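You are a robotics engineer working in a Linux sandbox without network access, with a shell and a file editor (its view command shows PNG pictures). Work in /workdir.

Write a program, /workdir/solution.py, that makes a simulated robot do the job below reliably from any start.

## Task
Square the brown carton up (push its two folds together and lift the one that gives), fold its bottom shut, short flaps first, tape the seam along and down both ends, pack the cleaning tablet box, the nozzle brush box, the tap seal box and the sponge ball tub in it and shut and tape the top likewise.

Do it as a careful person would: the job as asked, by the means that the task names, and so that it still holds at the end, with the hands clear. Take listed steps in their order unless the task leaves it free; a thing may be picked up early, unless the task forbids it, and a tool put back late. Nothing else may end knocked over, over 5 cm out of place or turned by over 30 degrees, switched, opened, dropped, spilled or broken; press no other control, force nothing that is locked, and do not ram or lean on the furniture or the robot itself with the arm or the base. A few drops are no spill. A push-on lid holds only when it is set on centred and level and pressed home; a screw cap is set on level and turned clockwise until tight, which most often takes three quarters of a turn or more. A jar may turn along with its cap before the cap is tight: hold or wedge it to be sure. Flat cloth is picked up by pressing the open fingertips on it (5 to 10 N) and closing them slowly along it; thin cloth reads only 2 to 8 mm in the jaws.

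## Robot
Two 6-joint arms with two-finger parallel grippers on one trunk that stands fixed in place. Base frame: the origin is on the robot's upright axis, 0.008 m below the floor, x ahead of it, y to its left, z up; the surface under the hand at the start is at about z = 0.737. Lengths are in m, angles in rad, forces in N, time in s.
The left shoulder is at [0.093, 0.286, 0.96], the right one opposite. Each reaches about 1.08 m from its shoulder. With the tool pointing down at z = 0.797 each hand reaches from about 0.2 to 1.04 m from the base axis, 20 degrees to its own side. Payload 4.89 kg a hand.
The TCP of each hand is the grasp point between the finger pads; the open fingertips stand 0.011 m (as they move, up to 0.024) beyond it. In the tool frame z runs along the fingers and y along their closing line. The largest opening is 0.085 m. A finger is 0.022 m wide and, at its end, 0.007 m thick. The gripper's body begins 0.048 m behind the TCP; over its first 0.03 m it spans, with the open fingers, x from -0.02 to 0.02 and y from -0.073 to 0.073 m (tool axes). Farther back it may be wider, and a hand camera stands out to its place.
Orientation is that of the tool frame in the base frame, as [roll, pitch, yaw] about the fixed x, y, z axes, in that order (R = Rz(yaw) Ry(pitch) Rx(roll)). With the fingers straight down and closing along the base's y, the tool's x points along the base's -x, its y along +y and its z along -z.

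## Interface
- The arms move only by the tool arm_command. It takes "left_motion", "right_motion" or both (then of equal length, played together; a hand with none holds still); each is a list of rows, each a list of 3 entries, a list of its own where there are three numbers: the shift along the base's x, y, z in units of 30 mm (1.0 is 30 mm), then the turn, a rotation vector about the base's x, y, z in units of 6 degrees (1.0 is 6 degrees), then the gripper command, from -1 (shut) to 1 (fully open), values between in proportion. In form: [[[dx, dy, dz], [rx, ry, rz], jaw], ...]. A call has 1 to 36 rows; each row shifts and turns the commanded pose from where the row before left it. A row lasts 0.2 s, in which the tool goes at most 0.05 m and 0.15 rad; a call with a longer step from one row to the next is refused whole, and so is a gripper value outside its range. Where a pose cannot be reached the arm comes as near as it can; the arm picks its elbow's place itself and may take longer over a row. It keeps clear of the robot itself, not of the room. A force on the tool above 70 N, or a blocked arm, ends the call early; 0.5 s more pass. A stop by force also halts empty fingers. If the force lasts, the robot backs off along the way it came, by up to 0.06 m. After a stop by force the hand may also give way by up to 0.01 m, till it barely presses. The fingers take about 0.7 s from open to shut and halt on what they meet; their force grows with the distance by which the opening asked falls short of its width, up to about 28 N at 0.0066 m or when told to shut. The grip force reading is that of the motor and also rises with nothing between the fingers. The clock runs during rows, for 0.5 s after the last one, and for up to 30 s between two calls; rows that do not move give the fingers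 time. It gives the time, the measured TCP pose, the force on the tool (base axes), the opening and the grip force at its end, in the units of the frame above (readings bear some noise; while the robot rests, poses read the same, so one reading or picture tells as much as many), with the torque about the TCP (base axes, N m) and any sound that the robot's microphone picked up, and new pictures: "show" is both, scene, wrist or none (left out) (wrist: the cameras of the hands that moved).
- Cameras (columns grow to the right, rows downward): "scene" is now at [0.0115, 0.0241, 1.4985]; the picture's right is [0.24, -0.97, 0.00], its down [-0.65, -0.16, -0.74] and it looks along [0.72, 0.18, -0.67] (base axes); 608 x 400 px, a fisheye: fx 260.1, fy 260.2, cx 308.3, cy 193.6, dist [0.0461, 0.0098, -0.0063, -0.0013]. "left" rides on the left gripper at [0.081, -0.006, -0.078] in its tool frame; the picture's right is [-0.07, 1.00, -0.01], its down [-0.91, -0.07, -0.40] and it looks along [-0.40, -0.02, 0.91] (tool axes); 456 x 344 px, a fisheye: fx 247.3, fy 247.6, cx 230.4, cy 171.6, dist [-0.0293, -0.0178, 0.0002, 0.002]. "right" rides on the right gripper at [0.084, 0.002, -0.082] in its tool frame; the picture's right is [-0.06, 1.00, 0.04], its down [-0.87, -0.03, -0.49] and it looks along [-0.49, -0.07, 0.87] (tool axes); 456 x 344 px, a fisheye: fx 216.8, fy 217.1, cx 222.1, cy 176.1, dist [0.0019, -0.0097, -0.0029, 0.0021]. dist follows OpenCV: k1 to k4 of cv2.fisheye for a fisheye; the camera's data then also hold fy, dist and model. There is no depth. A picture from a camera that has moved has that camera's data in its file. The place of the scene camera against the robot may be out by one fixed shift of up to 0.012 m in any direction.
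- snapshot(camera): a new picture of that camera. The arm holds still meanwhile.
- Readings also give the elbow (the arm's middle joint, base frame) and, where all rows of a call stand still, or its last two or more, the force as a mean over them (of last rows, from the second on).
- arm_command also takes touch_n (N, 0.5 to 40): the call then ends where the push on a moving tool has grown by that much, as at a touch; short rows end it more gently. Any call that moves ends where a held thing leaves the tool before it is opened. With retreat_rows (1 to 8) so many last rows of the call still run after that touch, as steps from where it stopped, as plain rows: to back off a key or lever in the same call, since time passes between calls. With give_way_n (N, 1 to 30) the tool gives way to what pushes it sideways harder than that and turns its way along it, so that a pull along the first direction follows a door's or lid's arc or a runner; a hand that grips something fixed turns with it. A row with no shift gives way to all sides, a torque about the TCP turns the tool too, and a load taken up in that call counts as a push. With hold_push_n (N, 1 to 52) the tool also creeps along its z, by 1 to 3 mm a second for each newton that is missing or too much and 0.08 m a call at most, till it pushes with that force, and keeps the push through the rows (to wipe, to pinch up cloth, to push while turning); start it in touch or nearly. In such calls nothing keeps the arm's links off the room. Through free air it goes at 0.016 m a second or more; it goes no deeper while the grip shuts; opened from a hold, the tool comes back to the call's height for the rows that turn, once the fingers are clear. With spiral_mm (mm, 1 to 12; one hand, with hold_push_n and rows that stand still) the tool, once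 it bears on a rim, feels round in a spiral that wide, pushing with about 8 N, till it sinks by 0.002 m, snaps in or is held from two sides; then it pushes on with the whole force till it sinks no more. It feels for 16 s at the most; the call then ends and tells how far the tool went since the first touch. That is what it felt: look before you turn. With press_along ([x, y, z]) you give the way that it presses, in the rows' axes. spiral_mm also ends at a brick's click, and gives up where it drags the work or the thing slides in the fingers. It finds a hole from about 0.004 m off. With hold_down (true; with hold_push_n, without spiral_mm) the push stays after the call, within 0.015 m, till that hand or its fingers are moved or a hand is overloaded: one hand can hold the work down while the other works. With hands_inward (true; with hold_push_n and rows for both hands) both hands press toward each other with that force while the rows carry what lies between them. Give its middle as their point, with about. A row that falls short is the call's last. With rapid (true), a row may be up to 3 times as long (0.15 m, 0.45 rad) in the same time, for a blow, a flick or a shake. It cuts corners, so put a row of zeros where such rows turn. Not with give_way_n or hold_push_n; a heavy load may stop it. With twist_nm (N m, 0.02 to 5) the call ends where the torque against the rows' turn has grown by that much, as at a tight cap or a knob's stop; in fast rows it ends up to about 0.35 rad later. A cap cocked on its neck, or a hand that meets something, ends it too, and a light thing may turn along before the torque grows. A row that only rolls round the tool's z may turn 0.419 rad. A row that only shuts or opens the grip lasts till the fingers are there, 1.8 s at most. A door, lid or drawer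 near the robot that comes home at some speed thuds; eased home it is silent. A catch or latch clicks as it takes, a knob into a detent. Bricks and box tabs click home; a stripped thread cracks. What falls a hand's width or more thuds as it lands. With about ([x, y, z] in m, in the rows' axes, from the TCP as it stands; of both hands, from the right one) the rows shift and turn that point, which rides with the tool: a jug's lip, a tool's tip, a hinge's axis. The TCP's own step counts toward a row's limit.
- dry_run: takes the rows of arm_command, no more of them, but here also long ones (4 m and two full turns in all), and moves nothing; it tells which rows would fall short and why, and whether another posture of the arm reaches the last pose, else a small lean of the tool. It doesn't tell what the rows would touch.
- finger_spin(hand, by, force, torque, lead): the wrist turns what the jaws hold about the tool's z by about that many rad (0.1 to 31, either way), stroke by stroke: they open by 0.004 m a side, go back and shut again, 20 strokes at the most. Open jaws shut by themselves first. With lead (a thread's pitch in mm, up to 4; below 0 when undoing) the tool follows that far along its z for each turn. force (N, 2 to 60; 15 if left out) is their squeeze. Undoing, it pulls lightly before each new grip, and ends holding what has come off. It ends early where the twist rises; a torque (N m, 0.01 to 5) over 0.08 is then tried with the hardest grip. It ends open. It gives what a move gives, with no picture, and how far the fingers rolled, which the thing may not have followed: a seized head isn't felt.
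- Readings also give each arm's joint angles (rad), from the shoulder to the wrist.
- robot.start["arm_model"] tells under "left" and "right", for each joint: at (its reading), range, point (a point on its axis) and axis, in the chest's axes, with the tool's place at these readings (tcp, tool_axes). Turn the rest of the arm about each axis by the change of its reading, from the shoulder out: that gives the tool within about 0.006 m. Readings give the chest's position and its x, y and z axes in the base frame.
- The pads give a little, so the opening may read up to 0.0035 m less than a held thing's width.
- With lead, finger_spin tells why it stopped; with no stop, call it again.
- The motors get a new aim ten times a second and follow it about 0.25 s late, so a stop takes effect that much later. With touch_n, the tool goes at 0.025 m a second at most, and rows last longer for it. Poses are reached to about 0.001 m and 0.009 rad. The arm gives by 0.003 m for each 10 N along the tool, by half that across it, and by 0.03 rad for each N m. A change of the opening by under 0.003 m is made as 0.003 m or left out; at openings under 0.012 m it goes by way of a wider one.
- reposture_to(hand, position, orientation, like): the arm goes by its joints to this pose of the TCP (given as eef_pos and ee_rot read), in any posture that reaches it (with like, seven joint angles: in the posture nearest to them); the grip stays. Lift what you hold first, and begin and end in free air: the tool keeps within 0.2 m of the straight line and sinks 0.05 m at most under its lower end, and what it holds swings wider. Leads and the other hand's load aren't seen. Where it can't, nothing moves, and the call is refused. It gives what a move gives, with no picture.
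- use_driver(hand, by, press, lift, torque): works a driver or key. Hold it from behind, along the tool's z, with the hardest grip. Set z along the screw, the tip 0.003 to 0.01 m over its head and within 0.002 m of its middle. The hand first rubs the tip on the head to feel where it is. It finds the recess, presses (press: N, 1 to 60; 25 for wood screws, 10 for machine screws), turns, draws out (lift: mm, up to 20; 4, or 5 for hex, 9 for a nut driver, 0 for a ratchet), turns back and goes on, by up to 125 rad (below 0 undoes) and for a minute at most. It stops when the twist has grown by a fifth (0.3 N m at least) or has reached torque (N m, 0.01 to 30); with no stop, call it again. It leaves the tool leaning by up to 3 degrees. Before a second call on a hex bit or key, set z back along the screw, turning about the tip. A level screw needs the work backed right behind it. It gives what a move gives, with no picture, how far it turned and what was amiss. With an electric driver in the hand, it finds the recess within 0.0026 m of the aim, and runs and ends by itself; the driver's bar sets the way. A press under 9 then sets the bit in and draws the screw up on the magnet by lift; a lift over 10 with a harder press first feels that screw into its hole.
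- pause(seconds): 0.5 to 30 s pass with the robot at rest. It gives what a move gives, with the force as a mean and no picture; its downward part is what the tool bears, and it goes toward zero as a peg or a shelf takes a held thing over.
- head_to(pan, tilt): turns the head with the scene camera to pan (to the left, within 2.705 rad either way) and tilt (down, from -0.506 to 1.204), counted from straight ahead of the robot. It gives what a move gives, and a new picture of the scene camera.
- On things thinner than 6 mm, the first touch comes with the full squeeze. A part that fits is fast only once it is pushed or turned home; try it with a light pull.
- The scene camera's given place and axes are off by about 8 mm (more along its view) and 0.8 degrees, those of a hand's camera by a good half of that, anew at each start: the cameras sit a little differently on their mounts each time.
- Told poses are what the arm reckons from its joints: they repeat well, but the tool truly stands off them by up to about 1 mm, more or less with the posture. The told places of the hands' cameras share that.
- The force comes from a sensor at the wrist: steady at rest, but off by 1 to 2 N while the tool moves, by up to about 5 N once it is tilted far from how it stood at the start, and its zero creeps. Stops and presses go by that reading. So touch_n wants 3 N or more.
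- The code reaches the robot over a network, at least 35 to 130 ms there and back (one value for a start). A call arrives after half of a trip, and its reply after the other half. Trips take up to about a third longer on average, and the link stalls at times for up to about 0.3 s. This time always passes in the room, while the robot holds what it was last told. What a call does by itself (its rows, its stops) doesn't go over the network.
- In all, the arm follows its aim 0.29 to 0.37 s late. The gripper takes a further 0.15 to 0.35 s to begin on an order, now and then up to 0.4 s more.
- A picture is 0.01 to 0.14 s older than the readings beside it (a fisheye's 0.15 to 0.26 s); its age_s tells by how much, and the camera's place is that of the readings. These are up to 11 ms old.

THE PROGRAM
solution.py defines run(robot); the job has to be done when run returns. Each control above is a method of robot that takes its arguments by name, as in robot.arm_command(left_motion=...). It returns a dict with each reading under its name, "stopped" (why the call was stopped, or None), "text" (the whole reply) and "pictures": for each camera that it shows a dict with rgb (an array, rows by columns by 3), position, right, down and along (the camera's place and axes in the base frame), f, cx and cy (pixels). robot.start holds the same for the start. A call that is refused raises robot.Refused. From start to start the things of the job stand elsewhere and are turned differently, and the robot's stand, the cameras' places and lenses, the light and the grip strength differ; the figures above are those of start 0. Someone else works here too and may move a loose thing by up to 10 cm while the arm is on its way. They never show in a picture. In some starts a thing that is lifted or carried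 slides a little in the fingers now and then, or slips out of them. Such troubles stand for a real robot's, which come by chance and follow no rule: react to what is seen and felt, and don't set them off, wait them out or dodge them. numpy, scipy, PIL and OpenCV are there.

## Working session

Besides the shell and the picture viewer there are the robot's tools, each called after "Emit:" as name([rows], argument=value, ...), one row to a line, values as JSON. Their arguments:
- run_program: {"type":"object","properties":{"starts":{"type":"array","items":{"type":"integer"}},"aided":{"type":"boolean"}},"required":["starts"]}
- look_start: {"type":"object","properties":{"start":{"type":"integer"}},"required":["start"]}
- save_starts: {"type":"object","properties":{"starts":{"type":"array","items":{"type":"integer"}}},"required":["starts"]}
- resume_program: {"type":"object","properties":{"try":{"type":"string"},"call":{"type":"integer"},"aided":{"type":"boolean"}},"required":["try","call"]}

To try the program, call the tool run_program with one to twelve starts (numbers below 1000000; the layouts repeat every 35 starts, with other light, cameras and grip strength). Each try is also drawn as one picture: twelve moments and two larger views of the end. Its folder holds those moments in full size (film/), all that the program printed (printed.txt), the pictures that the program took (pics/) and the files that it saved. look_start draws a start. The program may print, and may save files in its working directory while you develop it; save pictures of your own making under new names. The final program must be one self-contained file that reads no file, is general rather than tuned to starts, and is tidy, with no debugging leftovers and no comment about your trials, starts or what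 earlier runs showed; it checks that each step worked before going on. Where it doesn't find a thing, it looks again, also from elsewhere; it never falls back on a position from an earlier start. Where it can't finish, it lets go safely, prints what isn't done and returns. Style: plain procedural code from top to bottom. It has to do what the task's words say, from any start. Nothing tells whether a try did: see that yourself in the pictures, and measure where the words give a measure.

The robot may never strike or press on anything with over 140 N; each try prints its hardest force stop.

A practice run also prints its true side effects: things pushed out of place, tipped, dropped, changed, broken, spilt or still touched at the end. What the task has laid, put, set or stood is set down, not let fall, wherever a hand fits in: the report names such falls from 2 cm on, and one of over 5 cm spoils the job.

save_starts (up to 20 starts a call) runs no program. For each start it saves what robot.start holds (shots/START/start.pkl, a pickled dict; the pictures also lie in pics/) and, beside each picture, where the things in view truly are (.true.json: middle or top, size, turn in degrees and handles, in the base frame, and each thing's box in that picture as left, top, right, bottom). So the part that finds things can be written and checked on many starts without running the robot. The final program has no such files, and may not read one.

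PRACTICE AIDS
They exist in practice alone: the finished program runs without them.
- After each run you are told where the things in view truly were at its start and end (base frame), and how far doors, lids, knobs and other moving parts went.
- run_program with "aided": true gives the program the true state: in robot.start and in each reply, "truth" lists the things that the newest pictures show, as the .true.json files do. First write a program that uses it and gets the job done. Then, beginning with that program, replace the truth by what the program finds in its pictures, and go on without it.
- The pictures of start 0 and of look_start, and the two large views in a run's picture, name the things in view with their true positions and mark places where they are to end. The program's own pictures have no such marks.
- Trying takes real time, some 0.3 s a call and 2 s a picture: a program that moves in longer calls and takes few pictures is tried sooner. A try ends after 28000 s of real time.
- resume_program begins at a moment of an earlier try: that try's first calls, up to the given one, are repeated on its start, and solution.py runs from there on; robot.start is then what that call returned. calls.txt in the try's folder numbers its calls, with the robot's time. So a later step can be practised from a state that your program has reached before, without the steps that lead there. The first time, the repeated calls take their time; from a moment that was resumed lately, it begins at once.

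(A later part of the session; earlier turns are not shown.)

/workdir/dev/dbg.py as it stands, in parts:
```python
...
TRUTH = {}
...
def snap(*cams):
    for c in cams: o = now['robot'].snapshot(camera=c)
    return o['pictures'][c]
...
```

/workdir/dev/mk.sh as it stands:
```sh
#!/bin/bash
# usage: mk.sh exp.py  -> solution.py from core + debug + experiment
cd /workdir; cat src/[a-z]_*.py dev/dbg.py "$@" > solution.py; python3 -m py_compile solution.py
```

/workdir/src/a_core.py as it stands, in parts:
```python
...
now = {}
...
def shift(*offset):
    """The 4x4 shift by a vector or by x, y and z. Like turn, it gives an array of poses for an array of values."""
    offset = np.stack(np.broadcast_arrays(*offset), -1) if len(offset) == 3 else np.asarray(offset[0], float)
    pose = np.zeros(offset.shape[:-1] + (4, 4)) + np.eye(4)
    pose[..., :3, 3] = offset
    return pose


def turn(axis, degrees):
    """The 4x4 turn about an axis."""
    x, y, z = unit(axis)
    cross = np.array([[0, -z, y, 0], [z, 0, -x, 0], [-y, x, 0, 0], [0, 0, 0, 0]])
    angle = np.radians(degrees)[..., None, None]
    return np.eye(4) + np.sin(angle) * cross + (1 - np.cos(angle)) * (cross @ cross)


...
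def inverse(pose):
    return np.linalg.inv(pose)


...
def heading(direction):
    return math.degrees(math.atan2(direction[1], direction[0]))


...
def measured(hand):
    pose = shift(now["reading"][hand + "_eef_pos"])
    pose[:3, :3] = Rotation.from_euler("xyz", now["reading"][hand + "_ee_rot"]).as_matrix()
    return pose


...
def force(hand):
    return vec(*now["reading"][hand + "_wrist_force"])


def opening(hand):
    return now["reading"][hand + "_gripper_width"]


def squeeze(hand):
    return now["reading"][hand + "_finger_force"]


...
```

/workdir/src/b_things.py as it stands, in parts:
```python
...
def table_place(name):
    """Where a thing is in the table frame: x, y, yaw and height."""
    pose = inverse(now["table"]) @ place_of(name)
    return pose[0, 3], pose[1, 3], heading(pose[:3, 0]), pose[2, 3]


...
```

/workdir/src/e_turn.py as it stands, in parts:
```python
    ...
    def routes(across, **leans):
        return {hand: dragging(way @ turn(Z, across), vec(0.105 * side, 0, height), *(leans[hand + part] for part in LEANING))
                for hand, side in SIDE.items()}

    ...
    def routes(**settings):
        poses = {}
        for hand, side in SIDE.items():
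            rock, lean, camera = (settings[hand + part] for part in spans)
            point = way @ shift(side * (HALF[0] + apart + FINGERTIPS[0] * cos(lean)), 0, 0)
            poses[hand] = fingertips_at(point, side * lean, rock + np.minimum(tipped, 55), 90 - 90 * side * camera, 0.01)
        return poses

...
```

```bash
cd /workdir && cat src/f_fold.py src/g_tape.py src/i_pack.py src/z_run.py
```

```text
# ---------------------------------------------------------------- folding

FOLDING = {"swap": EITHER, **{hand + part: span for hand in HANDS for part, span in (
    ("_x0", (-15, 15, 35)), ("_x1", (-15, 15, 35)), ("_y0", (-20, 0, 20)), ("_y1", (-25, 0, 25)), ("_spin", (-100, 0, 100)))}}
SET = 0.58  # The share of a bend that a crease keeps.


def walls(lid, long_top):
    """The carton's four sides as boxes, the long ones up to a height over the lid."""
    half = [vec(HALF[0], BOARD / 2, 0), vec(BOARD / 2, HALF[2], 0)]
    return [(lid @ shift(sign * middle), -size - HEIGHT * Z, size + top * Z) for sign in (1, -1)
            for middle, size, top in zip((Y * (WIDTH + BOARD) / 2, X * (LENGTH + BOARD) / 2), half, (long_top, 0))]


def folding_routes(lid, long, first, angle, swap, **leans):
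    """For two opposite flaps, each hand's way down behind its flap (2 poses), round with it (7) and off it again (3).

    The fingers sweep from the first angle to the other one. They slide toward the hinge, which presses the carton down."""
    hinge, depth = (WIDTH / 2, BOARD) if long else (LENGTH / 2, 2 * BOARD)
    way = np.sign(angle)
    angles = np.r_[first, np.linspace(first, angle, 8), 0.75 * angle, 0.45 * angle, 0.45 * angle]
    radius = np.interp(way * angles, [-25, 0, 60], [0.067, 0.063, 0.055])
    off = BOARD * (way > 0) + np.r_[np.zeros(10), 0.006, 0.006]
    heights = np.r_[0.1, (radius * cos(angles))[1:-1], 0.09] - depth
    folded = np.clip(way * angles / 90, 0, 1)
    poses = {}
    for hand, side in SIDE.items():
        out = side * np.asarray(swap)[..., None] * (Y if long else X)
        first_x, last_x, first_y, last_y, spin = (leans[hand + part] for part in ("_x0", "_x1", "_y0", "_y1", "_spin"))
        pose = fingertips_at(np.eye(4), side * (first_x + (last_x - first_x) * folded),
                             first_y + (last_y - first_y) * folded, spin + 90 - 90 * side)
        normal = cos(angles)[:, None] * out + np.outer(sin(angles), Z)
        corner = np.abs((normal[..., None, :] @ pose[..., :3, :2])[..., 0, :]) @ FINGERTIPS
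        point = (hinge - radius * sin(angles))[:, None] * out + np.outer(heights, Z)
        poses[hand] = lid @ shift(point + way * (off + corner)[..., None] * normal) @ pose
    return poses


def fold_pair(end, long, angle, seconds):
    """Bends two opposite flaps at once, so that their pushes cancel, and holds them until the creases have set."""
    lid, way = lid_frame(), np.sign(angle)
    first = way * ((way * folds(flaps(end, long))).min() - 22)
    sides = walls(lid, FLAP - BOARD if not long and folds(flaps(end, True)).max() > -12 else 0)

    def rating(**settings):
        return rate(folding_routes(lid, long, first, angle, **settings), now["gap"], work=sides)

    now["gap"].update(left=0, right=0)
    with leaving_out("carton"):
        chosen = choose("fold the flaps", rating, **FOLDING)
    poses = arrive("carton", folding_routes(lid, long, first, angle, **chosen))
    if play({hand: route[:6] for hand, route in poses.items()}, speed=0.07, touch_n=22):
        play({hand: route[:1] for hand, route in poses.items()}, speed=0.07)
        raise RuntimeError("the flaps are jammed")
    play({hand: route[6:9] for hand, route in poses.items()}, speed=0.07)
    now["robot"].pause(seconds=seconds)
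    play({hand: route[9:] for hand, route in poses.items()}, speed=0.07)
    check_folds(flaps(end, long), SET * angle)


def check_folds(which, angle):
    before = now["shapes"]["carton"]
    note_folds(which, angle)
    see("carton", before, *[with_folds(flap, before[flap]) for flap in which])
    if np.abs(folds(which) - angle).max() > 20:
        raise RuntimeError("a flap has not stayed folded")


def fold_bottom():
    """The long flaps only pass over short ones that lie level, so these are bent well into the carton first."""
    stand_up(BOTTOM)
    if folds(flaps(BOTTOM, True)).max() < 25:
        if folds(flaps(BOTTOM, False)).min() < 30:
            fold_pair(BOTTOM, False, 100, 0.5)
        fold_pair(BOTTOM, False, 154, 14)
    fold_pair(BOTTOM, True, 92, 12)


def fold_long_over_goods():
    """Over the goods the short flaps spring up, so the right hand holds both down until the left has shut a long one on them."""
    lid, first = lid_frame(), folds(flaps(TOP, True)).min() - 22

    def routes(aside, lean, camera, **settings):
        side = settings["swap"]
        return (fingertips_at(lid @ shift(0, side * aside, vec(0.1, -0.022)), 0, side * lean, 90 * camera, OPEN),
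                *folding_routes(lid, True, first, 93, **settings).values())

    def rating(**settings):
        astride, left, right = routes(**settings)
        flared = lid @ shift(0, settings["swap"] * HALF[2], 0) @ turn(X, -15 * settings["swap"]), -HALF[0] * X, vec(HALF[0], 0, FLAP)
        return np.hstack([rate({"left": left[:, [*range(9), 8]], "right": astride[:, [0, *[1] * 8, 0]]},
                               {"left": 0, "right": OPEN}, work=[flared, *walls(lid, 0)]),
                          rate({"left": left[:, [8] * 9 + [9, 10, 11]], "right": right}, {"left": 0, "right": 0})])

    with leaving_out("carton"):
        chosen = choose("shut the top", rating, aside=(0.025, 0.032, 0.04), lean=(-10, 0, 25), camera=EITHER, **FOLDING)
    astride, left, right = routes(**chosen)
    now["gap"].update(left=0, right=OPEN)
    left, right = arrive("carton", {"left": left, "right": np.concatenate([astride, right])}).values()
    astride, right = right[:2], right[2:]
    if play({"right": astride}, speed=0.06, touch_n=16) or play({"left": left[:6]}, speed=0.07, touch_n=22):
        play({"left": left[:1], "right": astride[:1]}, speed=0.07)
        raise RuntimeError("the flaps are jammed")
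    play({"left": left[6:9]}, speed=0.07)
    play({"right": astride[:1]}, speed=0.08)
    now["gap"]["right"] = 0
    travel("right", right[0])
    play({"right": right[1:9]}, speed=0.07)
    now["robot"].pause(seconds=12)
    play({"left": left[9:], "right": right[9:]}, speed=0.07)
    note_folds(flaps(TOP, False), 87)
    check_folds(flaps(TOP, True), SET * 90)


def fold_top():
    stand_up(TOP)
    if folds(flaps(TOP, True)).max() < 25:
        fold_pair(TOP, False, 114, 14)
        fold_long_over_goods()
    else:
        fold_pair(TOP, True, 92, 12)


# ---------------------------------------------------------------- taping

TAIL, HANDLE, ROLLER_RADIUS = 0.05, 0.0224, 0.012
HEEL = 44  # With the hand tilted this far, the handle bears on the palm and the gun cannot sag in the jaws.
HOLDING = dict(ahead_x=(-0.09, -0.05, -0.02), ahead_lean=(-40, -15, 0), ahead_spin=(-35, 0, 35),
               aside_x=(-0.08, 0, 0.08), aside_lean_x=(-45, 0, 45), aside_lean_y=(0, 30, 55), aside_spin=(-60, 80, 220))


def gun_grip(tilt=HEEL, camera=1):
    return shift(-0.042 - 0.02 * sin(tilt), -0.0175, 0) @ turn(Y, -tilt) @ DOWN @ turn(Z, 90 - 90 * camera)


def roller_at(lid, x, z, pitch):
    """The gun upright over the seam, its roller's axle at x and z, its handle raised by pitch from the drawing direction."""
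    return lid @ shift(x, 0, z) @ turn(Y, pitch) @ turn(X, 90) @ shift(-ROLLER)


def strip(lid):
    """The gun's way up the first end and onto the lid, and from there along the seam and down the far end."""
    end = HALF[0]
    onto = [(end + x, z, 90) for x, z in ((0.04, -TAIL), (0.001, -TAIL), (0.001, -0.008), (0.012, 0.003), (0.006, 0.013),
                                          (-0.008, 0.012), (-0.012, 0.0085), (-0.05, 0.0085))]
    along = [*[(x, z, pitch) for x, z, pitch in ((end - 0.05, 0.008, 90), (0.02, 0.008, 87), (-0.02, 0.008, 77), (-0.06, 0.0075, 63))],
             *[(-end - x, z, 42) for x, z in ((-0.008, 0.006), (0.003, 0.006), (0.012, 0.006), (0.018, -0.003), (0.005, -0.003),
                                              (0.018, -0.003), (0.018, -0.015), (0.005, -0.015), (0.005, -TAIL))]]
    cut = [(-end - 0.006, -TAIL, 54), (-end - 0.04, -TAIL + 0.01, 60)]
    return [roller_at(lid, *np.transpose(part)) for part in (onto, along, cut)]


def holding_poses(lid, ahead_x, ahead_lean, ahead_spin, aside_x, aside_lean_x, aside_lean_y, aside_spin):
    """The free hand astride the seam ahead of the gun, and then beside the seam."""
    return (fingertips_at(lid @ shift(ahead_x, 0, -FINGERTIPS[0] * sin(ahead_lean)) @ turn(Z, ahead_spin), ahead_lean, 0, 0, 0.07),
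            fingertips_at(lid @ shift(aside_x, 0.056, 0.005), aside_lean_x, aside_lean_y, aside_spin))


def rate_taping(lid, grip, **holding):
    onto, along, cut = strip(lid)
    routes = onto[..., [0, 6, 7], :, :], np.concatenate([along, cut], -3)
    ahead, aside = holding_poses(lid, **holding)
    return np.hstack([rate({"left": route @ grip, "right": pose}, {"left": 0.022, "right": gap},
                           {"left": (inverse(grip), GUN_BALLS[:-2])}, [shut_box(lid)])
                      for route, pose, gap in zip(routes, (shift(0, 0, vec(0.075, 0, 0)) @ ahead, aside), (0.07, 0))])


def rate_fetching(lid, gun):
    return rate({"left": gun @ gun_grip() @ WAY_IN}, {"left": 0.05}, work=[shut_box(lid, 0.065)])


def lay_out_work():
    """Works out where the carton has to stand for both seams to be taped, and where the gun is to lie meanwhile."""
    rim = balls_for(-vec(HALF[0], HALF[2], 0), vec(HALF[0], HALF[2], 0.03), 0.012)[:, :3]

    def rate_stand(x, y, yaw, **settings):
        room = np.min([box_distance(apply(on_table(x, y, yaw), rim), *box).min(-1) for box in loose_things()], 0)
        return np.hstack([room] + [rate_taping(on_table(x, y, yaw, height + SHUT), gun_grip(), **settings) for height in (SHUT, HALF[1])])

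    def rate_rest(x, y, yaw):
        gun = on_table(x, y, yaw, GUN_HEIGHT)
        middles = apply(gun, GUN_BALLS[:, :3])
        bench = now["table"], vec(0.03, 0.15, 0), vec(0.4, 0.6, 0.1)
        room = [(box_distance(middles, *box) - GUN_BALLS[:, 3]).min(-1) + slack for box, slack in ((bench, 0.025), (furniture()[1], 0))]
        return np.hstack(room + [rate_fetching(now["stand"] @ shift(0, 0, HALF[1] + SHUT), gun)])

    with leaving_out("carton", "gun"):
        stand = choose("work on the carton", rate_stand, x=(0.11, 0.115, 0.2), y=(0.3, 0.38, 0.47),
                       yaw=(-160, -155 - heading(now["table"][:3, 0]), -80), **HOLDING)
        now["stand"] = on_table(stand["x"], stand["y"], stand["yaw"])
        rest = choose("lay the gun ready", rate_rest, x=(0.04, 0.07, 0.25), y=(0.05, 0.065, 0.13), yaw=(-70, 0, 35))
    now["gun's rest"] = rest["x"], rest["y"], rest["yaw"]


def slide_gun(x, y, yaw):
    """Takes the gun by its handle and draws it over the table to a place."""
    way = sliding("gun", x, y, yaw)

    def route(tilt, camera):
        return way[[0, *range(7), 6]] @ shift(0, 0, 0.011 * cos(2 * tilt)) @ gun_grip(tilt, camera) @ WAY_IN[[0, *[1] * 7, 0]]

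    with leaving_out("gun"):
        chosen = choose("slide the gun", lambda side, **grip: rate_either(side, route(**grip), 0.05),
                        side=EITHER, camera=EITHER, tilt=(0, 15, 35))
    hand = hand_on(chosen["side"])
    now["gap"][hand] = 0.05
    close_on("gun", hand, route(chosen["tilt"], chosen["camera"]), HANDLE)
    way = sliding("gun", x, y, yaw)
    poses = route(chosen["tilt"], chosen["camera"])
    play({hand: shift(0, 0, 0.001) @ poses[1:-1]}, speed=0.06, spin=0.35)
    set_gaps(**{hand: 0.05})
    play({hand: poses[-1:]}, speed=0.08)
    note_slid("gun", way)
    if not lies_near(place_of("gun"), way[-1], 0.02, 10):
        raise RuntimeError("the gun does not lie where it should")


def fetch_gun(lid):
    """The left hand takes the gun to the seam's first end. Returns its grip, as seen there."""
    rest, grip = place_of("gun"), gun_grip()
    first = strip(lid)[0][0]
    make_way("right", [rest @ grip @ STAND_OFF, first @ grip])
    take("gun", "left", grip, 0.05, HANDLE, GUN_BALLS)
    carry(first)
    gun = see_off_table("gun", measured("left") @ inverse(grip), "left")
    if gun is None or not lies_near(gun, first, 0.025, 14):
        raise RuntimeError("the gun does not sit right in the hand")
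    now["load"]["left"] = inverse(measured("left")) @ gun, GUN_BALLS
    return inverse(gun) @ measured("left")


def bear_on(face, grip, give, free):
    """Presses the roller on a face of the carton (a frame with z out of it). Returns the grip on the gun that this touch tells."""
    press("left", -face[:3, 2], 7, give, free, 0.02)
    gun = measured("left") @ inverse(grip)
    gap = apply(inverse(face) @ gun, ROLLER)[2] - ROLLER_RADIUS
    return inverse(shift(-gap * face[:3, 2]) @ gun) @ measured("left")


def draw_tape(end, grip):
    """The right hand holds the flaps shut while the left one draws the tape up one end, along the seam and down the other."""
    lid = lid_frame()
    with leaving_out("carton"):
        holding = choose("tape the seam", lambda **holding: rate_taping(lid, grip, **holding), **HOLDING)
    now["gap"]["right"] = 0.07
    travel("right", shift(0, 0, 0.075) @ holding_poses(lid, **holding)[0])
    look_again("carton")
    ahead, aside = holding_poses(lid_frame(), **holding)
    play({"right": shift(0, 0, vec(0.075, -0.009)) @ ahead}, speed=0.05)
    note_folds(flaps(end, True), 90)
    look_again("carton")
    lid, free = lid_frame(), feel("left")
    onto, along, cut = strip(lid)
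    play({"left": onto[:2] @ grip}, speed=0.04)
    grip = bear_on(lid @ shift(HALF[0], 0, 0) @ turn(Y, 90), grip, 0.0014, free)
    for part in (onto[1:7], onto[6:]):
        play({"left": part @ grip}, speed=0.04)
        grip = bear_on(lid, grip, 0.00045, free)
    play({"right": [shift(0, 0, 0.03) @ ahead]}, speed=0.05)
    now["gap"]["right"] = 0
    travel("right", shift(0, 0, 0.03) @ aside)
    play({"right": [shift(0, 0, -0.008) @ aside]}, speed=0.05)
    play({"left": along @ grip}, speed=0.05)
    play({"left": cut @ grip}, speed=0.05, spin=0.25)
    play({"right": [shift(0, 0, 0.04) @ aside]}, speed=0.08)


def check_tape(end):
    """Looks from both ends whether the flaps stay shut and the seam and the ends differ from the bare board beside them."""
    lid, shares = lid_frame(), []
    band = np.array([(HALF[0], 0, -z) for z in (0.012, 0.02, 0.028)] + [(x, 0, -0.002) for x in (0.1, 0.08, 0.06, 0.04, 0.02)])
    for side in SIDE.values():
        out = lid @ turn(Z, 90 - 90 * side)
        hand = go_and_view(HANDS, apply(out, band[3]), distance=(0.17, 0.2, 0.28), elevation=(35, 50, 62),
                           bearing=heading(out[:3, 0]) + vec(-35, 0, 35), facing=heading(out[:3, 0]) + vec(120, 180, 240))
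        picture, = take_pictures(hand)
        points = apply(into_camera(picture) @ out, band[:, None] + np.outer([-0.01, 0.01, -0.045, 0.045], Y))
        tones, _ = sample(picture, picture["tones"], points)
        shares += list(np.linalg.norm(tones[:, :2] - tones[:, 2:], axis=-1).min(1))
    now["support"] = np.array(shares)
    see("carton", with_folds(flaps(end, True), SET * 90))
    if folds(flaps(end, True)).min() < 80 or np.sort(shares)[1] < 0.09:
        raise RuntimeError("the tape does not lie along the seam and down both ends")
    note_folds(np.r_[flaps(end, False), flaps(end, True)], 90)


def tape_seam(end):
    stand_up(end, 0.005)
    if not lies_near(place_of("gun"), on_table(*now["gun's rest"], GUN_HEIGHT), 0.025, 12):
        slide_gun(*now["gun's rest"])
    grip = fetch_gun(lid_frame())
    draw_tape(end, grip)
    rest = now["held"]["origin"]
    make_way("right", [rest @ grip @ STAND_OFF, aim("left")])
    put(rest)
    check_tape(end)


def put_gun_back():
    """Slides the parcel clear of the table's edge and of the gun's place, and the gun back there."""
    slide_carton(on_table(0.18, max(now["gun's place"][1] + 0.33, 0.42), heading(now["stand"][:3, 0] @ now["table"][:3, :3])))
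    slide_gun(*now["gun's place"])


# ---------------------------------------------------------------- packing
# The open hand only fits in along the carton's middle, so the goods go in two stacks.

STACK_AT = {SEALS: 0.066, TUB: 0.066, TABLETS: -0.036, BRUSHES: -0.036}
BELOW = {TUB: SEALS, BRUSHES: TABLETS}


def goods_grip(name, half, spin, lean):
    spin = spin if name == TUB else 90 - 90 * spin
    return fingertips_at(turn(Z, spin) @ shift(0, 0, half[2] - 0.018), lean, 0, 0, 2 * half[1]), spin


def pack(name):
    """Sets one of the goods down on its stack in the carton. Returns False if no hand has room to take it."""
    half = now["shapes"][name]
    x, gap = STACK_AT[name], min(2 * half[1] + 0.018, OPEN)
    floor = 2 * BOARD + sum(height for packed, height in now["packed"].items() if STACK_AT[packed] == x)
    lid = lid_frame()

    def grip_and_goal(spin, lean):
        grip, spin = goods_grip(name, half, spin, lean)
        return grip, lid @ shift(x, 0, floor + half[2] - 2 * SHUT) @ turn(Z, 180 * (x > 0) - spin)

    hand, grip, goal, spare = plan_move(name, grip_and_goal, gap, lean=(4, 7, 14) if x > 0 else (-8, 0, 6),
                                        spin=(-180, 0, 180) if name == TUB else EITHER)
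    if spare < 0.022:
        return False
    rise = shift(0, 0, OVER_FLAPS - floor)
    make_way(other(hand), [place_of(name) @ grip @ STAND_OFF, goal @ grip, rise @ goal @ grip])
    take(name, hand, grip, gap, 2 * half[1], balls_for(-half, half, 0.015))
    carry(rise @ goal)
    goal = look_again("carton") @ goal
    put(goal, rise[2, 3])
    play({hand: [rise @ goal @ grip]}, speed=0.08)
    if see_off_table(name, goal, hand) is None:
        raise RuntimeError(f"the {name} does not lie where it was put")
    now["packed"][name] = 2 * half[2]
    del now["things"][name]
    return True


def slide_clear(name):
    """Draws one of the goods to where a hand can take it. Returns False if there is no room for that."""
    half = now["shapes"][name]
    x, y, yaw, height = table_place(name)
    balls = balls_for(-half, half, 0.012)

    def rating(side, x, y, **leans):
        way = sliding(name, x, y, yaw)
        grips = [rate({hand: way[:, -1:] @ goods_grip(SEALS, half, spin, 4)[0] @ WAY_IN}, {hand: OPEN}).min(1, keepdims=True)
                 for hand in HANDS for spin in (1, -1)]
        return np.hstack([rate_either(side, dragging(way, height * Z, **leans), 0), room_along(way, balls), np.max(grips, 0) - 0.015])

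    with leaving_out(name):
        chosen, spare = search(rating, side=EITHER, x=(0.06, x, 0.36), y=(0.45, y, 0.75), **LEANING)
    if spare < ROOM_NEEDED:
        return False
    hand, way = hand_on(chosen.pop("side")), sliding(name, chosen.pop("x"), chosen.pop("y"), yaw)
    drag(name, {hand: dragging(way, height * Z, **chosen)}, 7)
    note_slid(name, way)
    return True


def pack_next():
    """Packs one more of the goods, the lower ones of the stacks first if they can be had."""
    stand_up(TOP)
    if folds(flaps(TOP, True)).max() > -8:
        fold_pair(TOP, True, -45, 4)
    waiting = [name for name in GOODS if name not in now["packed"]]
    due = [name for name in waiting if BELOW.get(name) not in waiting]
    for _ in range(4 if waiting else 0):
        for names in (due, waiting):
            if any(pack(name) for name in names):
                return
            if any(slide_clear(name) for name in names):
                break
    if waiting:
        raise RuntimeError("no hand has room to take the " + " or the ".join(waiting))


# ---------------------------------------------------------------- the job

def back_off(hand):
    """Draws a hand straight back, or up if it points down, till it is clear of everything."""
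    way = Z if aim(hand)[2, 2] < -0.9 else -aim(hand)[:3, 2]
    poses = shift(np.outer(np.arange(0, 0.23, 0.02), way)) @ aim(hand)
    joints, reach = solve_joints(hand, poses)
    room = clearance(hand, joints, furniture() + loose_things(), standing_balls(other(hand))).min(1)
    play({hand: [poses[np.where(reach > 0, np.minimum(room, 0.015), -1).argmax()]]}, speed=0.06)


def let_go():
    """After a mishap: takes both hands off the work and puts down what one of them holds."""
    now["aim"] = {hand: measured(hand) for hand in HANDS}
    for hand in HANDS:
        if not now["load"][hand]:
            set_gaps(**{hand: min(opening(hand) + 0.01, OPEN)})
        back_off(hand)
    if now["held"] and still_held():
        put(now["held"]["origin"])
    elif now["held"]:
        name = now["held"]["name"]
        release(now["held"]["origin"])
        see(name)


def steps():
    return [("finding the things", survey),
            ("laying out the work", lay_out_work),
            ("laying the tape gun ready", lambda: slide_gun(*now["gun's rest"])),
            ("squaring the carton", square_up),
            ("standing it bottom up", lambda: stand_up(BOTTOM)),
            ("folding the bottom", fold_bottom),
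            ("taping the bottom", lambda: tape_seam(BOTTOM)),
            ("turning the carton over", lambda: stand_up(TOP)),
            *[("packing the goods", pack_next)] * len(GOODS),
            ("folding the top", fold_top),
            ("taping the top", lambda: tape_seam(TOP)),
            ("putting the tape gun back", put_gun_back),
            ("taking the hands away", clear_view)]


def attempt(what, step):
    """Tries a step, again after a mishap. Returns whether it worked."""
    for count in range(4):
        try:
            if count:
                let_go()
            step()
            return True
        except (RuntimeError, now["robot"].Refused) as trouble:
            print(f"Trouble while {what}: {trouble}")
    return False


def run(robot):
    begin(robot)
    waiting = steps()
    while waiting and attempt(*waiting[0]):
        waiting.pop(0)
    if waiting:
        attempt("letting go", let_go)
        print("Not done: " + ", ".join(dict(waiting)))
    else:
        print("The carton is packed and taped.")
```

View /workdir/dev/v.png

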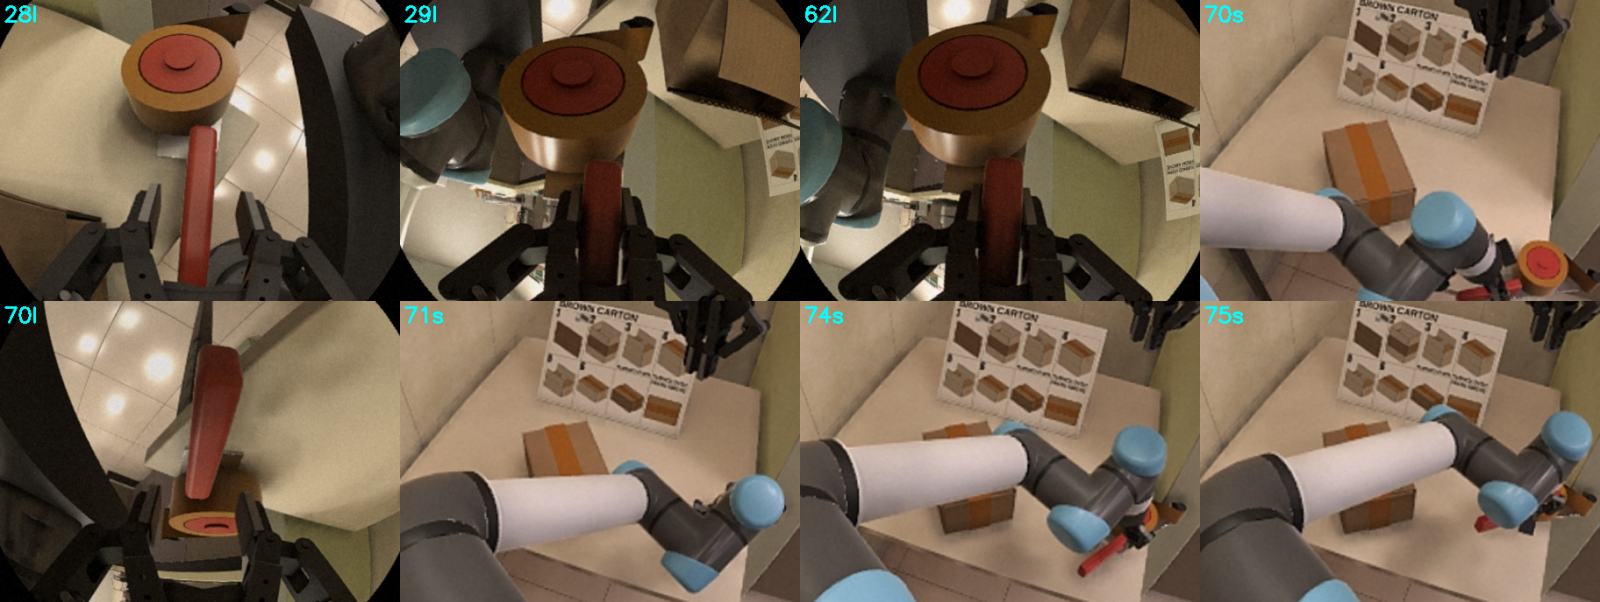

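```bash
cd /workdir && cat runs/095_start92/printed.txt | cut -c1-260; cat dev/dbg.py; cat dev/lk.py; cat dev/st.sh; ls runs/095_start92 | grep -v look; du -sh runs; df -h . | tail -1
```

```text
S0@1   L3 car 0.46
  L11 lea 0.39
table 0.7278 S1@50 S2@51 S3@66   L17 car 0.71 moved(15 -11 -0|1)
S4@117 S5@134 S6@178   [201] ['the right upper arm leant on something, up to 9 N']
  L29 off-table gun 0.48 ERR(-1 8 2|0) slid(0 -9 2|5)
  plan draw_tape  -0.010@10/18 ahead=-0.05 ahead=-18 ahead=-2 aside=0.00 aside=0.92 aside=31 aside=86 | 1l.reach=-0.010@7
[204] L29 <lambda>/tape_seam/draw_tape/choose Trouble while taping the bottom: there is no room to tape the seam
  plan draw_tape  0.011@10/18 ahead=-0.05 ahead=-17 ahead=-2 aside=0.00 aside=4 aside=31 aside=83 | 1l.reach=0.011@7
  tape 0.2 0.2 0.39 rip 10 snap 1
S7@273 S8@305 S9@344 S10@370 S11@392 S12@415 S13@449   L62 off-table gun 0.75 slid(2 -9 -1|5)
  [504] ['heard: rip, rip, snap, rip']
  tape 0.27 0.29 0.41 rip 12 snap 2
S14@526   L71 gun 0.05
  L73 gun 0.72 moved(-77 -6 0|36)
[560] L73 put_gun_back/slide_gun Trouble while putting the tape gun back: the gun does not lie where it should
  L75 gun 0.09
  L77 gun 0.70 moved(-59 41 0|12)
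[586] L77 put_gun_back/slide_gun Trouble while putting the tape gun back: the gun does not lie where it should
S15@606 The carton is packed and taped.

# ---------------------------------------------------------------- development helpers
import pickle, time, re
np.set_printoptions(precision=4, suppress=True, linewidth=200)
TRUTH = {}
LOG = []
class Spy:
    def __init__(s, r):
        s.r = r; s.start = r.start; s.Refused = r.Refused; s.n = 0; s.note(r.start)
    def note(s, o):
        for t in o.get('truth') or []:
            TRUTH[t['name'].replace('brown carton ', '')] = dict(t, n=s.n)
    def __getattr__(s, k):
        f = getattr(s.r, k)
        def g(**kw):
            o = f(**kw); s.n += 1; s.note(o); now['heard'] = now.get('heard', '') + ''.join(re.findall('heard:.*', o['text']))
            if o.get('stopped') and 'touch_n' not in kw and 'left the tool' not in o['stopped']: print('  [%d] STOP' % s.n, o['stopped'])
            ex = [l for l in o['text'].split('\n') if l and not l.startswith(('clock', 'left_', 'right_', 'chest', 'head', 'left joints', 'right joints', 'taken', 'stops so far', 'stopped', 'hardest'))]
            ex = [l for l in ex if set(l.replace(',', '').split()) not in ({'heard:', 'rip'}, {'heard:', 'snap'})]
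            if ex and VERBOSE: print('  [%d]' % s.n, ex)
            if k == 'pause' and kw['seconds'] > 1 and 'K' in now and 'pictures' in o: st('paused'); snap('scene'); angles()
            return o
        return g
VERBOSE = True
def st(tag='', *hands):
    K = now.get('K', np.eye(4)); R = K[:3, :3]
    f = lambda v, n: ' '.join('%.*f' % (n, x) for x in v)
    print('[%d]' % now['robot'].n, tag, *['%s p(%s) e(%s) F(%s) w%.1f' % (h[0].upper(), f((inverse(K) @ measured(h))[:3, 3] * 1000, 0), f((measured(h)[:3, 3] - aim(h)[:3, 3]) @ R * 1000, 0), f(force(h) @ R, 1), opening(h) * 1000) for h in hands or HANDS])
def snap(*cams):
    for c in cams: o = now['robot'].snapshot(camera=c)
    return o['pictures'][c]
def angles():
    n = now['robot'].n
    print('     ', *['%s%s=%.0f' % (k[0], k.split()[1][0].upper(), t['now']) for k, t in sorted(TRUTH.items(), key=lambda kv: kv[0].split()[::-1]) if 'now' in t and t['n'] == n])
def go(h, *poses, **kw):
    return play({h: list(poses)}, **kw)
_play = play
def play(routes, *a, **kw):
    if 'table' in now:
        steps = fill_in(now['aim'], {h: routes.get(h, [aim(h)]) for h in HANDS}, 0.03, 0.1); B = {}; msg = []
        for h in HANDS:
            P = np.array(steps[h]); q, left = solve_joints(h, P)
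            m, r = B[h] = body_balls(h, P, q, now['gap'][h], now['load'][h])
            if h not in routes: continue
            v = dict(part=(box_distance(m, now['table'], PARTITION_LOW, PARTITION_HIGH) - r).min(), wall=(box_distance(m, *furniture()[2]) - r).min(), body=min((box_distance(m, *b) - r).min() for b in furniture()[3:]), reach=left.min(), lim=np.minimum(q - JOINT_LOW, JOINT_HIGH - q).min() / 10, sing=np.abs(q[:, 4]).min() / 10,
                     tab=(box_distance(m, now['table'], vec(0, 0, -.04), vec(.8, .84, 0)) - r)[:, r > 0.012].min() + 0.01)
            msg += ['%s %s %.3f' % (h, k, x) for k, x in v.items() if x < dict(tab=0, lim=0, reach=0).get(k, .008)]
        d = (np.linalg.norm(B['left'][0][:, :, None] - B['right'][0][:, None], axis=-1) - B['left'][1][:, None] - B['right'][1]).min()
        if d < 0.012: msg.append('arms %.3f' % d)
        if msg and now['robot'].n > 8: print('  [%d] model:' % (now['robot'].n + 1), msg, sys._getframe(1).f_code.co_name, sys._getframe(1).f_lineno)
        if now['robot'].n > 8 and any(('part -' in m or 'wall -' in m or 'arms -' in m) and float(m.split()[-1]) < -.006 for m in msg): raise RuntimeError('model')
    why = _play(routes, *a, **kw)
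    if 'leant' in now['reading']['text'] and STRICT: snap('scene'); raise RuntimeError('stop')
    return why
STRICT = True
def setup(robot, s=None):
    robot = Spy(robot); begin(robot)
    if s is not None:
        t = TABLES[str(s % 35)]; now['table'] = shift(t[:3]) @ turn(Z, math.degrees(t[3]))
    return robot
def flat_frame(s):
    top, yaw = INSIDE[str(s % 35)]
    K = shift(top) @ turn(Z, yaw) @ shift(0, 0.0445, 0); K[2, 3] = now['table'][2, 3]
    return K
def tipped(point, z, xh, gap):
    return frame(vec(*point), z, xh) @ shift(0, 0, -fingertip(gap))
def lean(d, deg):
    return -Z * math.cos(math.radians(deg)) - unit(d) * math.sin(math.radians(deg))
TABLES = {'0': [0.3971, -0.1174, 0.737, -0.574], '1': [0.1795, -0.1913, 0.732, -0.7181], '2': [0.2553, -0.1841, 0.723, -0.5247], '3': [0.3803, -0.1112, 0.723, -0.5769], '4': [0.2602, -0.2275, 0.723, -0.7255], '5': [0.2716, -0.1065, 0.737, -0.1473], '6': [0.2298, -0.1985, 0.725, -0.9491], '7': [0.2277, -0.2143, 0.724, -0.8893], '8': [0.2347, -0.1251, 0.734, -0.753], '9': [0.1938, -0.213, 0.737, -0.763], '10': [0.286, -0.0743, 0.739, -0.0461], '11': [0.2152, -0.1882, 0.723, -0.9996], '12': [0.3216, -0.1723, 0.734, -0.6546], '13': [0.2105, -0.2098, 0.727, -1.0269], '14': [0.2708, -0.2571, 0.74, -0.7073], '15': [0.2171, -0.1781, 0.724, -0.8871], '16': [0.2946, -0.2062, 0.731, -0.8476], '17': [0.1966, -0.2346, 0.728, -0.9862], '18': [0.1642, -0.2398, 0.74, -0.9989], '19': [0.1874, -0.1153, 0.731, -0.728], '20': [0.2144, -0.2405, 0.725, -0.9378], '21': [0.2177, -0.1769, 0.724, -0.8218], '22': [0.2377, -0.3778, 0.728, -0.5292], '23': [0.2472, -0.2716, 0.723, -0.7588], '24': [0.2862, -0.1772, 0.732, -0.6731], '25': [0.2233, -0.2108, 0.728, -0.9422], '26': [0.3267, -0.1929, 0.736, -0.7019], '27': [0.2134, -0.2583, 0.724,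 -0.6861], '28': [0.2189, -0.1739, 0.732, -0.8191], '29': [0.2813, -0.0659, 0.726, -0.5448], '30': [0.2963, -0.2706, 0.733, -0.6729], '31': [0.2404, -0.2447, 0.731, -0.73], '32': [0.2506, -0.1781, 0.735, -0.8418], '33': [0.167, -0.163, 0.723, -0.6902], '34': [0.2711, -0.2069, 0.734, -0.5443]}
INSIDE = {'0': ([0.724, 0.173, 0.816], -110.0), '1': ([0.545, 0.128, 0.81], -125.0), '2': ([0.699, 0.149, 0.802], -122.0), '3': ([0.704, 0.207, 0.801], -124.0), '4': ([0.669, 0.006, 0.801], -151.0), '5': ([0.588, 0.356, 0.816], -111.0), '6': ([0.709, -0.024, 0.803], -164.0), '7': ([0.745, -0.065, 0.802], -144.0), '8': ([0.646, 0.09, 0.813], -108.0), '9': ([0.604, 0.047, 0.816], -134.0), '10': ([0.436, 0.393, 0.817], -93.0), '11': ([0.736, -0.106, 0.801], -163.0), '12': ([0.686, 0.042, 0.812], -76.0), '13': ([0.664, -0.068, 0.806], -159.0), '14': ([0.676, 0.048, 0.818], -142.0), '15': ([0.622, 0.045, 0.803], -123.0), '16': ([0.73, 0.002, 0.81], -166.0), '17': ([0.634, -0.158, 0.807], -64.0), '18': ([0.636, -0.143, 0.818], -130.0), '19': ([0.628, 0.194, 0.809], -108.0), '20': ([0.583, -0.052, 0.804], -131.0), '21': ([0.671, 0.03, 0.802], -133.0), '22': ([0.518, -0.078, 0.807], -117.0), '23': ([0.705, -0.044, 0.801], -126.0), '24': ([0.661, 0.12, 0.811], -133.0), '25': ([0.687, -0.034, 0.807], -143.0), '26': ([0.707, 0.083, 0.815], -132.0), '27': ([0.547, -0.086, 0.802], -44.0), '28': ([0.683, 0.03, 0.81], -132.0), '29': ([0.63, 0.285, 0.805], -134.0), '30': ([0.668, 0.016, 0.812], -129.0), '31': ([0.592, -0.001, 0.81], -113.0), '32': ([0.698, 0.077, 0.814], -143.0), '33': ([0.67, 0.084, 0.801], 180.0), '34': ([0.637, 0.14, 0.813], -115.0)}
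GUNS = {'0': ([0.659, -0.168, 0.766], -2.0), '1': ([0.412, -0.263, 0.761], 18.0), '2': ([0.504, -0.163, 0.752], -22.0), '3': ([0.583, -0.136, 0.752], 18.0), '4': ([0.57, -0.328, 0.752], -7.0), '5': ([0.501, 0.025, 0.766], -57.0), '6': ([0.408, -0.291, 0.754], -56.0), '7': ([0.464, -0.308, 0.753], -54.0), '8': ([0.522, -0.249, 0.763], -69.0), '9': ([0.4, -0.286, 0.766], 9.0), '10': ([0.469, 0.046, 0.768], -31.0), '11': ([0.455, -0.377, 0.752], -33.0), '12': ([0.6, -0.266, 0.763], -25.0), '13': ([0.462, -0.371, 0.756], -25.0), '14': ([0.501, -0.317, 0.769], -1.0), '15': ([0.486, -0.338, 0.753], 4.0), '16': ([0.544, -0.27, 0.76], -67.0), '17': ([0.456, -0.294, 0.757], -93.0), '18': ([0.434, -0.408, 0.769], -47.0), '19': ([0.463, -0.197, 0.76], 33.0), '20': ([0.477, -0.411, 0.754], -35.0), '21': ([0.439, -0.276, 0.753], -41.0), '22': ([0.48, -0.425, 0.757], -30.0), '23': ([0.537, -0.362, 0.752], -51.0), '24': ([0.477, -0.25, 0.761], 11.0), '25': ([0.408, -0.338, 0.757], -54.0), '26': ([0.532, -0.207, 0.765], -34.0), '27': ([0.472, -0.358, 0.753], -50.0), '28': ([0.483, -0.264, 0.761], -17.0), '29': ([0.546, -0.096, 0.755], -16.0), '30': ([0.488, -0.347, 0.762], 20.0), '31': ([0.497, -0.314, 0.76], -41.0), '32': ([0.475, -0.269, 0.764], -6.0), '33': ([0.378, -0.204, 0.752], -5.0), '34': ([0.546, -0.235, 0.763], 17.0)}
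def true_K():
    """Carton frame (origin on the outer face of the front wall) from the newest truth."""
    n = max(t['n'] for t in TRUTH.values()); T = {k: t for k, t in TRUTH.items() if t['n'] == n and 'pivot' in t}
    th = next((t['now'] if k != 'back wall' else 180 - t['now'] for k, t in T.items() if 'wall' in k), 90)
    c, s = math.cos(math.radians(th)), math.sin(math.radians(th)); d = vec(c, 0, s); o = vec(0, 0, .0035); nr = vec(s, 0, -c)
    M = {'left wall': o - .11 * X + .075 * d - .00175 * nr, 'right wall': o + .11 * X + .075 * d + .00175 * nr, 'back wall': o + .15 * d + .00175 * Z, 'front wall': o / 2}
    a, b = [], []
    for k, t in T.items():
        w = k.split()
        if w[1] == 'wall': a.append(M[k]); b.append(t['centre'])
        else:
            sg = 1 if w[1] == 'top' else -1
            p = M[w[0] + ' wall'] + sg * Y * (.047 if w[0] in ('left', 'right') else .0507)
            ax = np.cross(sg * Y, {'left': nr, 'right': -nr, 'front': Z, 'back': -Z}[w[0]])
            a += [p, p + .1 * ax, p - .1 * ax]; b += [t['pivot'], vec(*t['pivot']) + .1 * vec(*t['axis']), vec(*t['pivot']) - .1 * vec(*t['axis'])]
    a, b = np.array(a), np.array(b)
    K = np.eye(4); K[:3, :3] = Rotation.align_vectors(b - b.mean(0), a - a.mean(0))[0].as_matrix(); K[:3, 3] = b.mean(0) - K[:3, :3] @ a.mean(0)
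    e = np.abs(apply(K, a) - b).max()
    if e > .003: print('true_K resid', e)
    return K, th
def table_of(s):
    t = TABLES[str(s % 35)]; return shift(t[:3]) @ turn(Z, math.degrees(t[3])) @ shift(0, -.01, 0)
_search = search; QUIET = .028
import sys
_rate_log = []
def search(rating, **ranges):
    t = time.time(); p, m = _search(rating, **ranges); now['spare'] = []
    f = sys._getframe(1)
    while f.f_code.co_name in ('choose', 'plan_move', 'plan_slide'): f = f.f_back
    what = f.f_code.co_name + ' ' + str(f.f_locals.get('name', ''))[:3]
    v = rating(**{k: np.array([[v]]) for k, v in p.items()}); LOG.append((what, m))
    if m < QUIET: print('  plan %s %.3f@%d/%d' % (what, m, v.argmin(), v.size), fmt(p) if len(p) < 11 else '', '|', ' '.join('%d%s.%s=%.3f@%d' % (i, k[0][0], k[1], v.min(), v.argmin()) for i, sp in enumerate(now['spare']) for k, v in sp.items() if m - 1e-4 < v.min() < m + .004))
    return p, m
def fmt(p): return ' '.join('%s=%.*f' % (k.replace('left_', 'l').replace('right_', 'r')[:5], 2 if abs(v) < 1 else 0, v) for k, v in p.items())
def true_things(T=None):
    out = {}
    for k, t in (T or TRUTH).items():
        if 'size' in t and 'centre' in t and k != 'brown carton':
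            P = shift(t['centre']) @ turn(Z, t['yaw']); h = vec(*t['size']) / 2
            if 'gun' in k: out['gun'] = (P, BOXES["gun"])
            else: out[k] = (P, [(-h, h)])
    out.setdefault('carton leaflet', (now['table'], [(vec(.44, .1, 0), vec(.7, .72, .27))]))
    return out
_fw = find_way
def dump(name, **extra):
    pickle.dump((dict({k: v for k, v in now.items() if k not in ('robot', 'spare')}, reading={k: v for k, v in now['reading'].items() if k != 'pictures'}), extra), open(name, 'wb'))
def find_way(hand, start, goal, boxes, margin, n):
    t = time.time(); c = _fw(hand, start, goal, boxes, margin, n)
    if c is None and margin < .03 or time.time() - t > 8:
        r = clearance(hand, np.array([start, goal]), boxes, standing_balls(other(hand)))
        print('  way', hand, margin, c and len(c), '%.1fs' % (time.time() - t), start.round(2), goal.round(2), r.min(1).round(3), r.argmin(1))
        if c is None: dump('way.pkl', args=(hand, start, goal, boxes, margin))
    return c
def mark(name, **extra):
    now['reading'] = now['robot'].pause(seconds=.5); dump(name + '.pkl', **extra); print('MARK', name, 'clock', now['reading']['clock'])
def restore(robot):
    import base64, zlib
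    robot = setup(robot); n, extra = pickle.loads(zlib.decompress(base64.b64decode(STATE))); n.pop('reading'); now.update(n); return robot, extra
exec(open('/workdir/dev/looks.py').read())
import os
ims=[]; run=os.path.basename(glob.glob('/workdir/runs/%s*' % sys.argv[1])[0])
for a in sys.argv[2:]:
    n,x=load_look(run,int(a[:-1])); c=dict(s='scene',l='left',r='right')[a[-1]]
    if c not in x['pictures']: print(a, 'has only', list(x['pictures'])); continue
    im=x['pictures'][c]['rgb']
    ims.append(label(cv2.resize(im[75:285,170:448],(456,344),interpolation=cv2.INTER_CUBIC) if c=='scene' else im,a))
montage(ims,min(len(ims),4),400)
#!/bin/bash
# usage: st.sh run name -> dev/state.py and the call number to resume from
cd /workdir; python3 - "$@" <<'P'
import sys, glob, base64, zlib, pickle
d = glob.glob('runs/%s*' % sys.argv[1])[0]; n, x = pickle.load(open(glob.glob(d + '/**/%s.pkl' % sys.argv[2], recursive=True)[0], 'rb'))
x.pop('pictures', 0); x.setdefault('step', int(sys.argv[3]) if len(sys.argv) > 3 else 0)
open('dev/state.py', 'w').write('STATE = %r\n' % base64.b64encode(zlib.compress(pickle.dumps((n, x)))).decode())
t = n['reading']['clock']
print(d, min((abs(float(l.split()[1]) - t), l) for l in open(d + '/calls.txt') if 'pause' in l)[1])
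P
calls.txt
film
film.png
pics
printed.txt
s0.pkl
s1.pkl
s10.pkl
s11.pkl
s12.pkl
s13.pkl
s14.pkl
s15.pkl
s2.pkl
s3.pkl
s4.pkl
s5.pkl
s6.pkl
s7.pkl
s8.pkl
s9.pkl
solution.py
1.6G	runs
/dev/vda        252G  3.2G   78G   4% /
```

```bash
cd /workdir && cat runs/095_start119/printed.txt | cut -c1-260; grep -n -i "left the tool\|leant\|stopped" runs/095_start92/calls.txt | cut -c1-260 | head -20; tail -3 runs/095_start92/calls.txt | cut -c1-300
```

```text
S0@1   L11 lea 0.26
  L11 spo 0.66 ERR(5 1 -1|0)
table 0.7395 S1@51 S2@52 S3@65 S4@117 S5@138 S6@183   tape 0.12 0.16 0.37 rip 11 snap 1
S7@258 [279] L37 <lambda>/stand_up/carry_to_stand/take/close_on Trouble while turning the carton over: the right hand has met something on its way to the carton
S8@302   plan pack tap -0.035@1/6 side=-1 lean=6 spin=1 | 1l.room=-0.035@1 1l.reach=-0.035@0
S9@338   plan pack tap -0.035@0/6 side=-1 lean=6 spin=1 | 1l.room=-0.035@1 1l.reach=-0.035@0
  plan pack noz -0.069@0/6 side=-1 lean=-8 spin=-1 | 1l.reach=-0.069@0
S10@380   plan pack spo -0.025@1/6 side=-1 lean=14 spin=-147 | 1l.reach=-0.025@1
  plan pack noz -0.069@0/6 side=-1 lean=-8 spin=-1 | 1l.reach=-0.069@0
S11@419   plan pack noz -0.069@0/6 side=-1 lean=-8 spin=-1 | 1l.reach=-0.069@0
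S12@461 S13@495   [547] ['heard: rip, rip, snap, rip']
  tape 0.11 0.12 0.36 rip 12 snap 2
S14@570 S15@600 The carton is packed and taped.
608 1611.7 s arm_command
609 1612.8 s pause
610 1613.0 s snapshot
```

```bash
cd /workdir && export OMP_NUM_THREADS=1 OPENBLAS_NUM_THREADS=1 && cat dev/x2.py | head -40; cat > dev/x3.py <<'E'
_p3 = play
def play(routes, speed=0.2, spin=0.65, **kw):
    f = sys._getframe(1)
    if f.f_code.co_name == 'slide_gun' and spin == .35:
        (h, R), = routes.items(); print(f.f_locals['chosen'], np.round(table_place('gun'), 3), f.f_locals['x'], f.f_locals['y'], f.f_locals['yaw'])
        for P in R:
            _p3({h: [P]}, speed, spin); print(now['reading']['stopped'], end=' '); snap(h); t = [t for k, t in TRUTH.items() if 'gun' in k][0]
            G = inverse(shift(t['centre']) @ turn(Z, t['yaw'])) @ measured(h)
            print('w%.1f sq%.0f' % (opening(h) * 1000, squeeze(h)), force(h).round(1), (G[:3, 3] * 1000).round(), round(heading(G[:3, 1])), t['n'] == now['robot'].n)
        raise SystemExit
    return _p3(routes, speed, spin, **kw)
_run = run
def run(robot):
    try: _run(robot)
    except SystemExit: pass
E
dev/st.sh 095_start92 s14; dev/mk.sh dev/hy.py dev/x3.py dev/state.py
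```

```text
LAST = 7; VERBOSE = False
def lg(tag):
    f = feel('left') - FREE[0]; snap('scene', 'left'); L = lid_frame()
    g = apply(inverse(L), TRUTH['red tape gun']['centre']); h = apply(inverse(L) @ measured('left') @ now['load']['left'][0], [(0, 0, 0), ROLLER])
    print(tag, 'roller', (h[1] * 1000).round(0), 'F', (f @ L[:3, :3]).round(1), 'gun', ((g - h[0]) * 1000).round(0), 'car', (apply(inverse(L), true_carton()[0][:3, 3]) * 1000).round(0), 'R', force('right')[2].round(0), now['heard'].replace('heard:', '')); now['heard'] = ''
FREE = [0]
def run(robot):
    begin(robot); grip = grip0 = inverse(now['load']['left'][0]); lid = lid_frame()
    with leaving_out("carton"):
        holding = choose("tape the seam", lambda **holding: rate_taping(lid, grip, **holding), **HOLDING)
    ahead, aside = holding_poses(lid_frame(), **holding)
    look_again("carton")
    lid, free = lid_frame(), feel("left"); FREE[0] = free
    def slow(R, **k):
        for r in R: play({"left": [r]}, **k); lg('')
    def d(): lg('%s' % ((grip0 - grip)[:2, 3] * 1000).round(1))
    onto, along, cut = strip(lid); lg('free')
    play({"left": onto[:2] @ grip}, speed=0.04)
    grip = bear_on(lid @ shift(HALF[0], 0, 0) @ turn(Y, 90), grip, 0.0014, free); d()
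    slow(onto[1:3] @ grip, speed=.04)
    for part in (onto[3:7], onto[6:]):
        play({"left": part @ grip}, speed=0.04); lg('')
        grip = bear_on(lid, grip, 0.00045, free); d()
    play({"right": [shift(0, 0, 0.03) @ ahead]}, speed=0.05)
    now["gap"]["right"] = 0
    travel("right", shift(0, 0, 0.03) @ aside)
    play({"right": [shift(0, 0, -0.008) @ aside]}, speed=0.05)
    play({"left": along[:4] @ grip}, speed=0.05); slow(along[4:-1] @ grip, speed=0.05); slow([blend(along[-2], along[-1], k) @ grip for k in (.3, .55, .8, 1)], speed=.05)
    slow(cut @ grip, speed=0.05, spin=0.25)
runs/095_start92 526 1427.3 s pause
```

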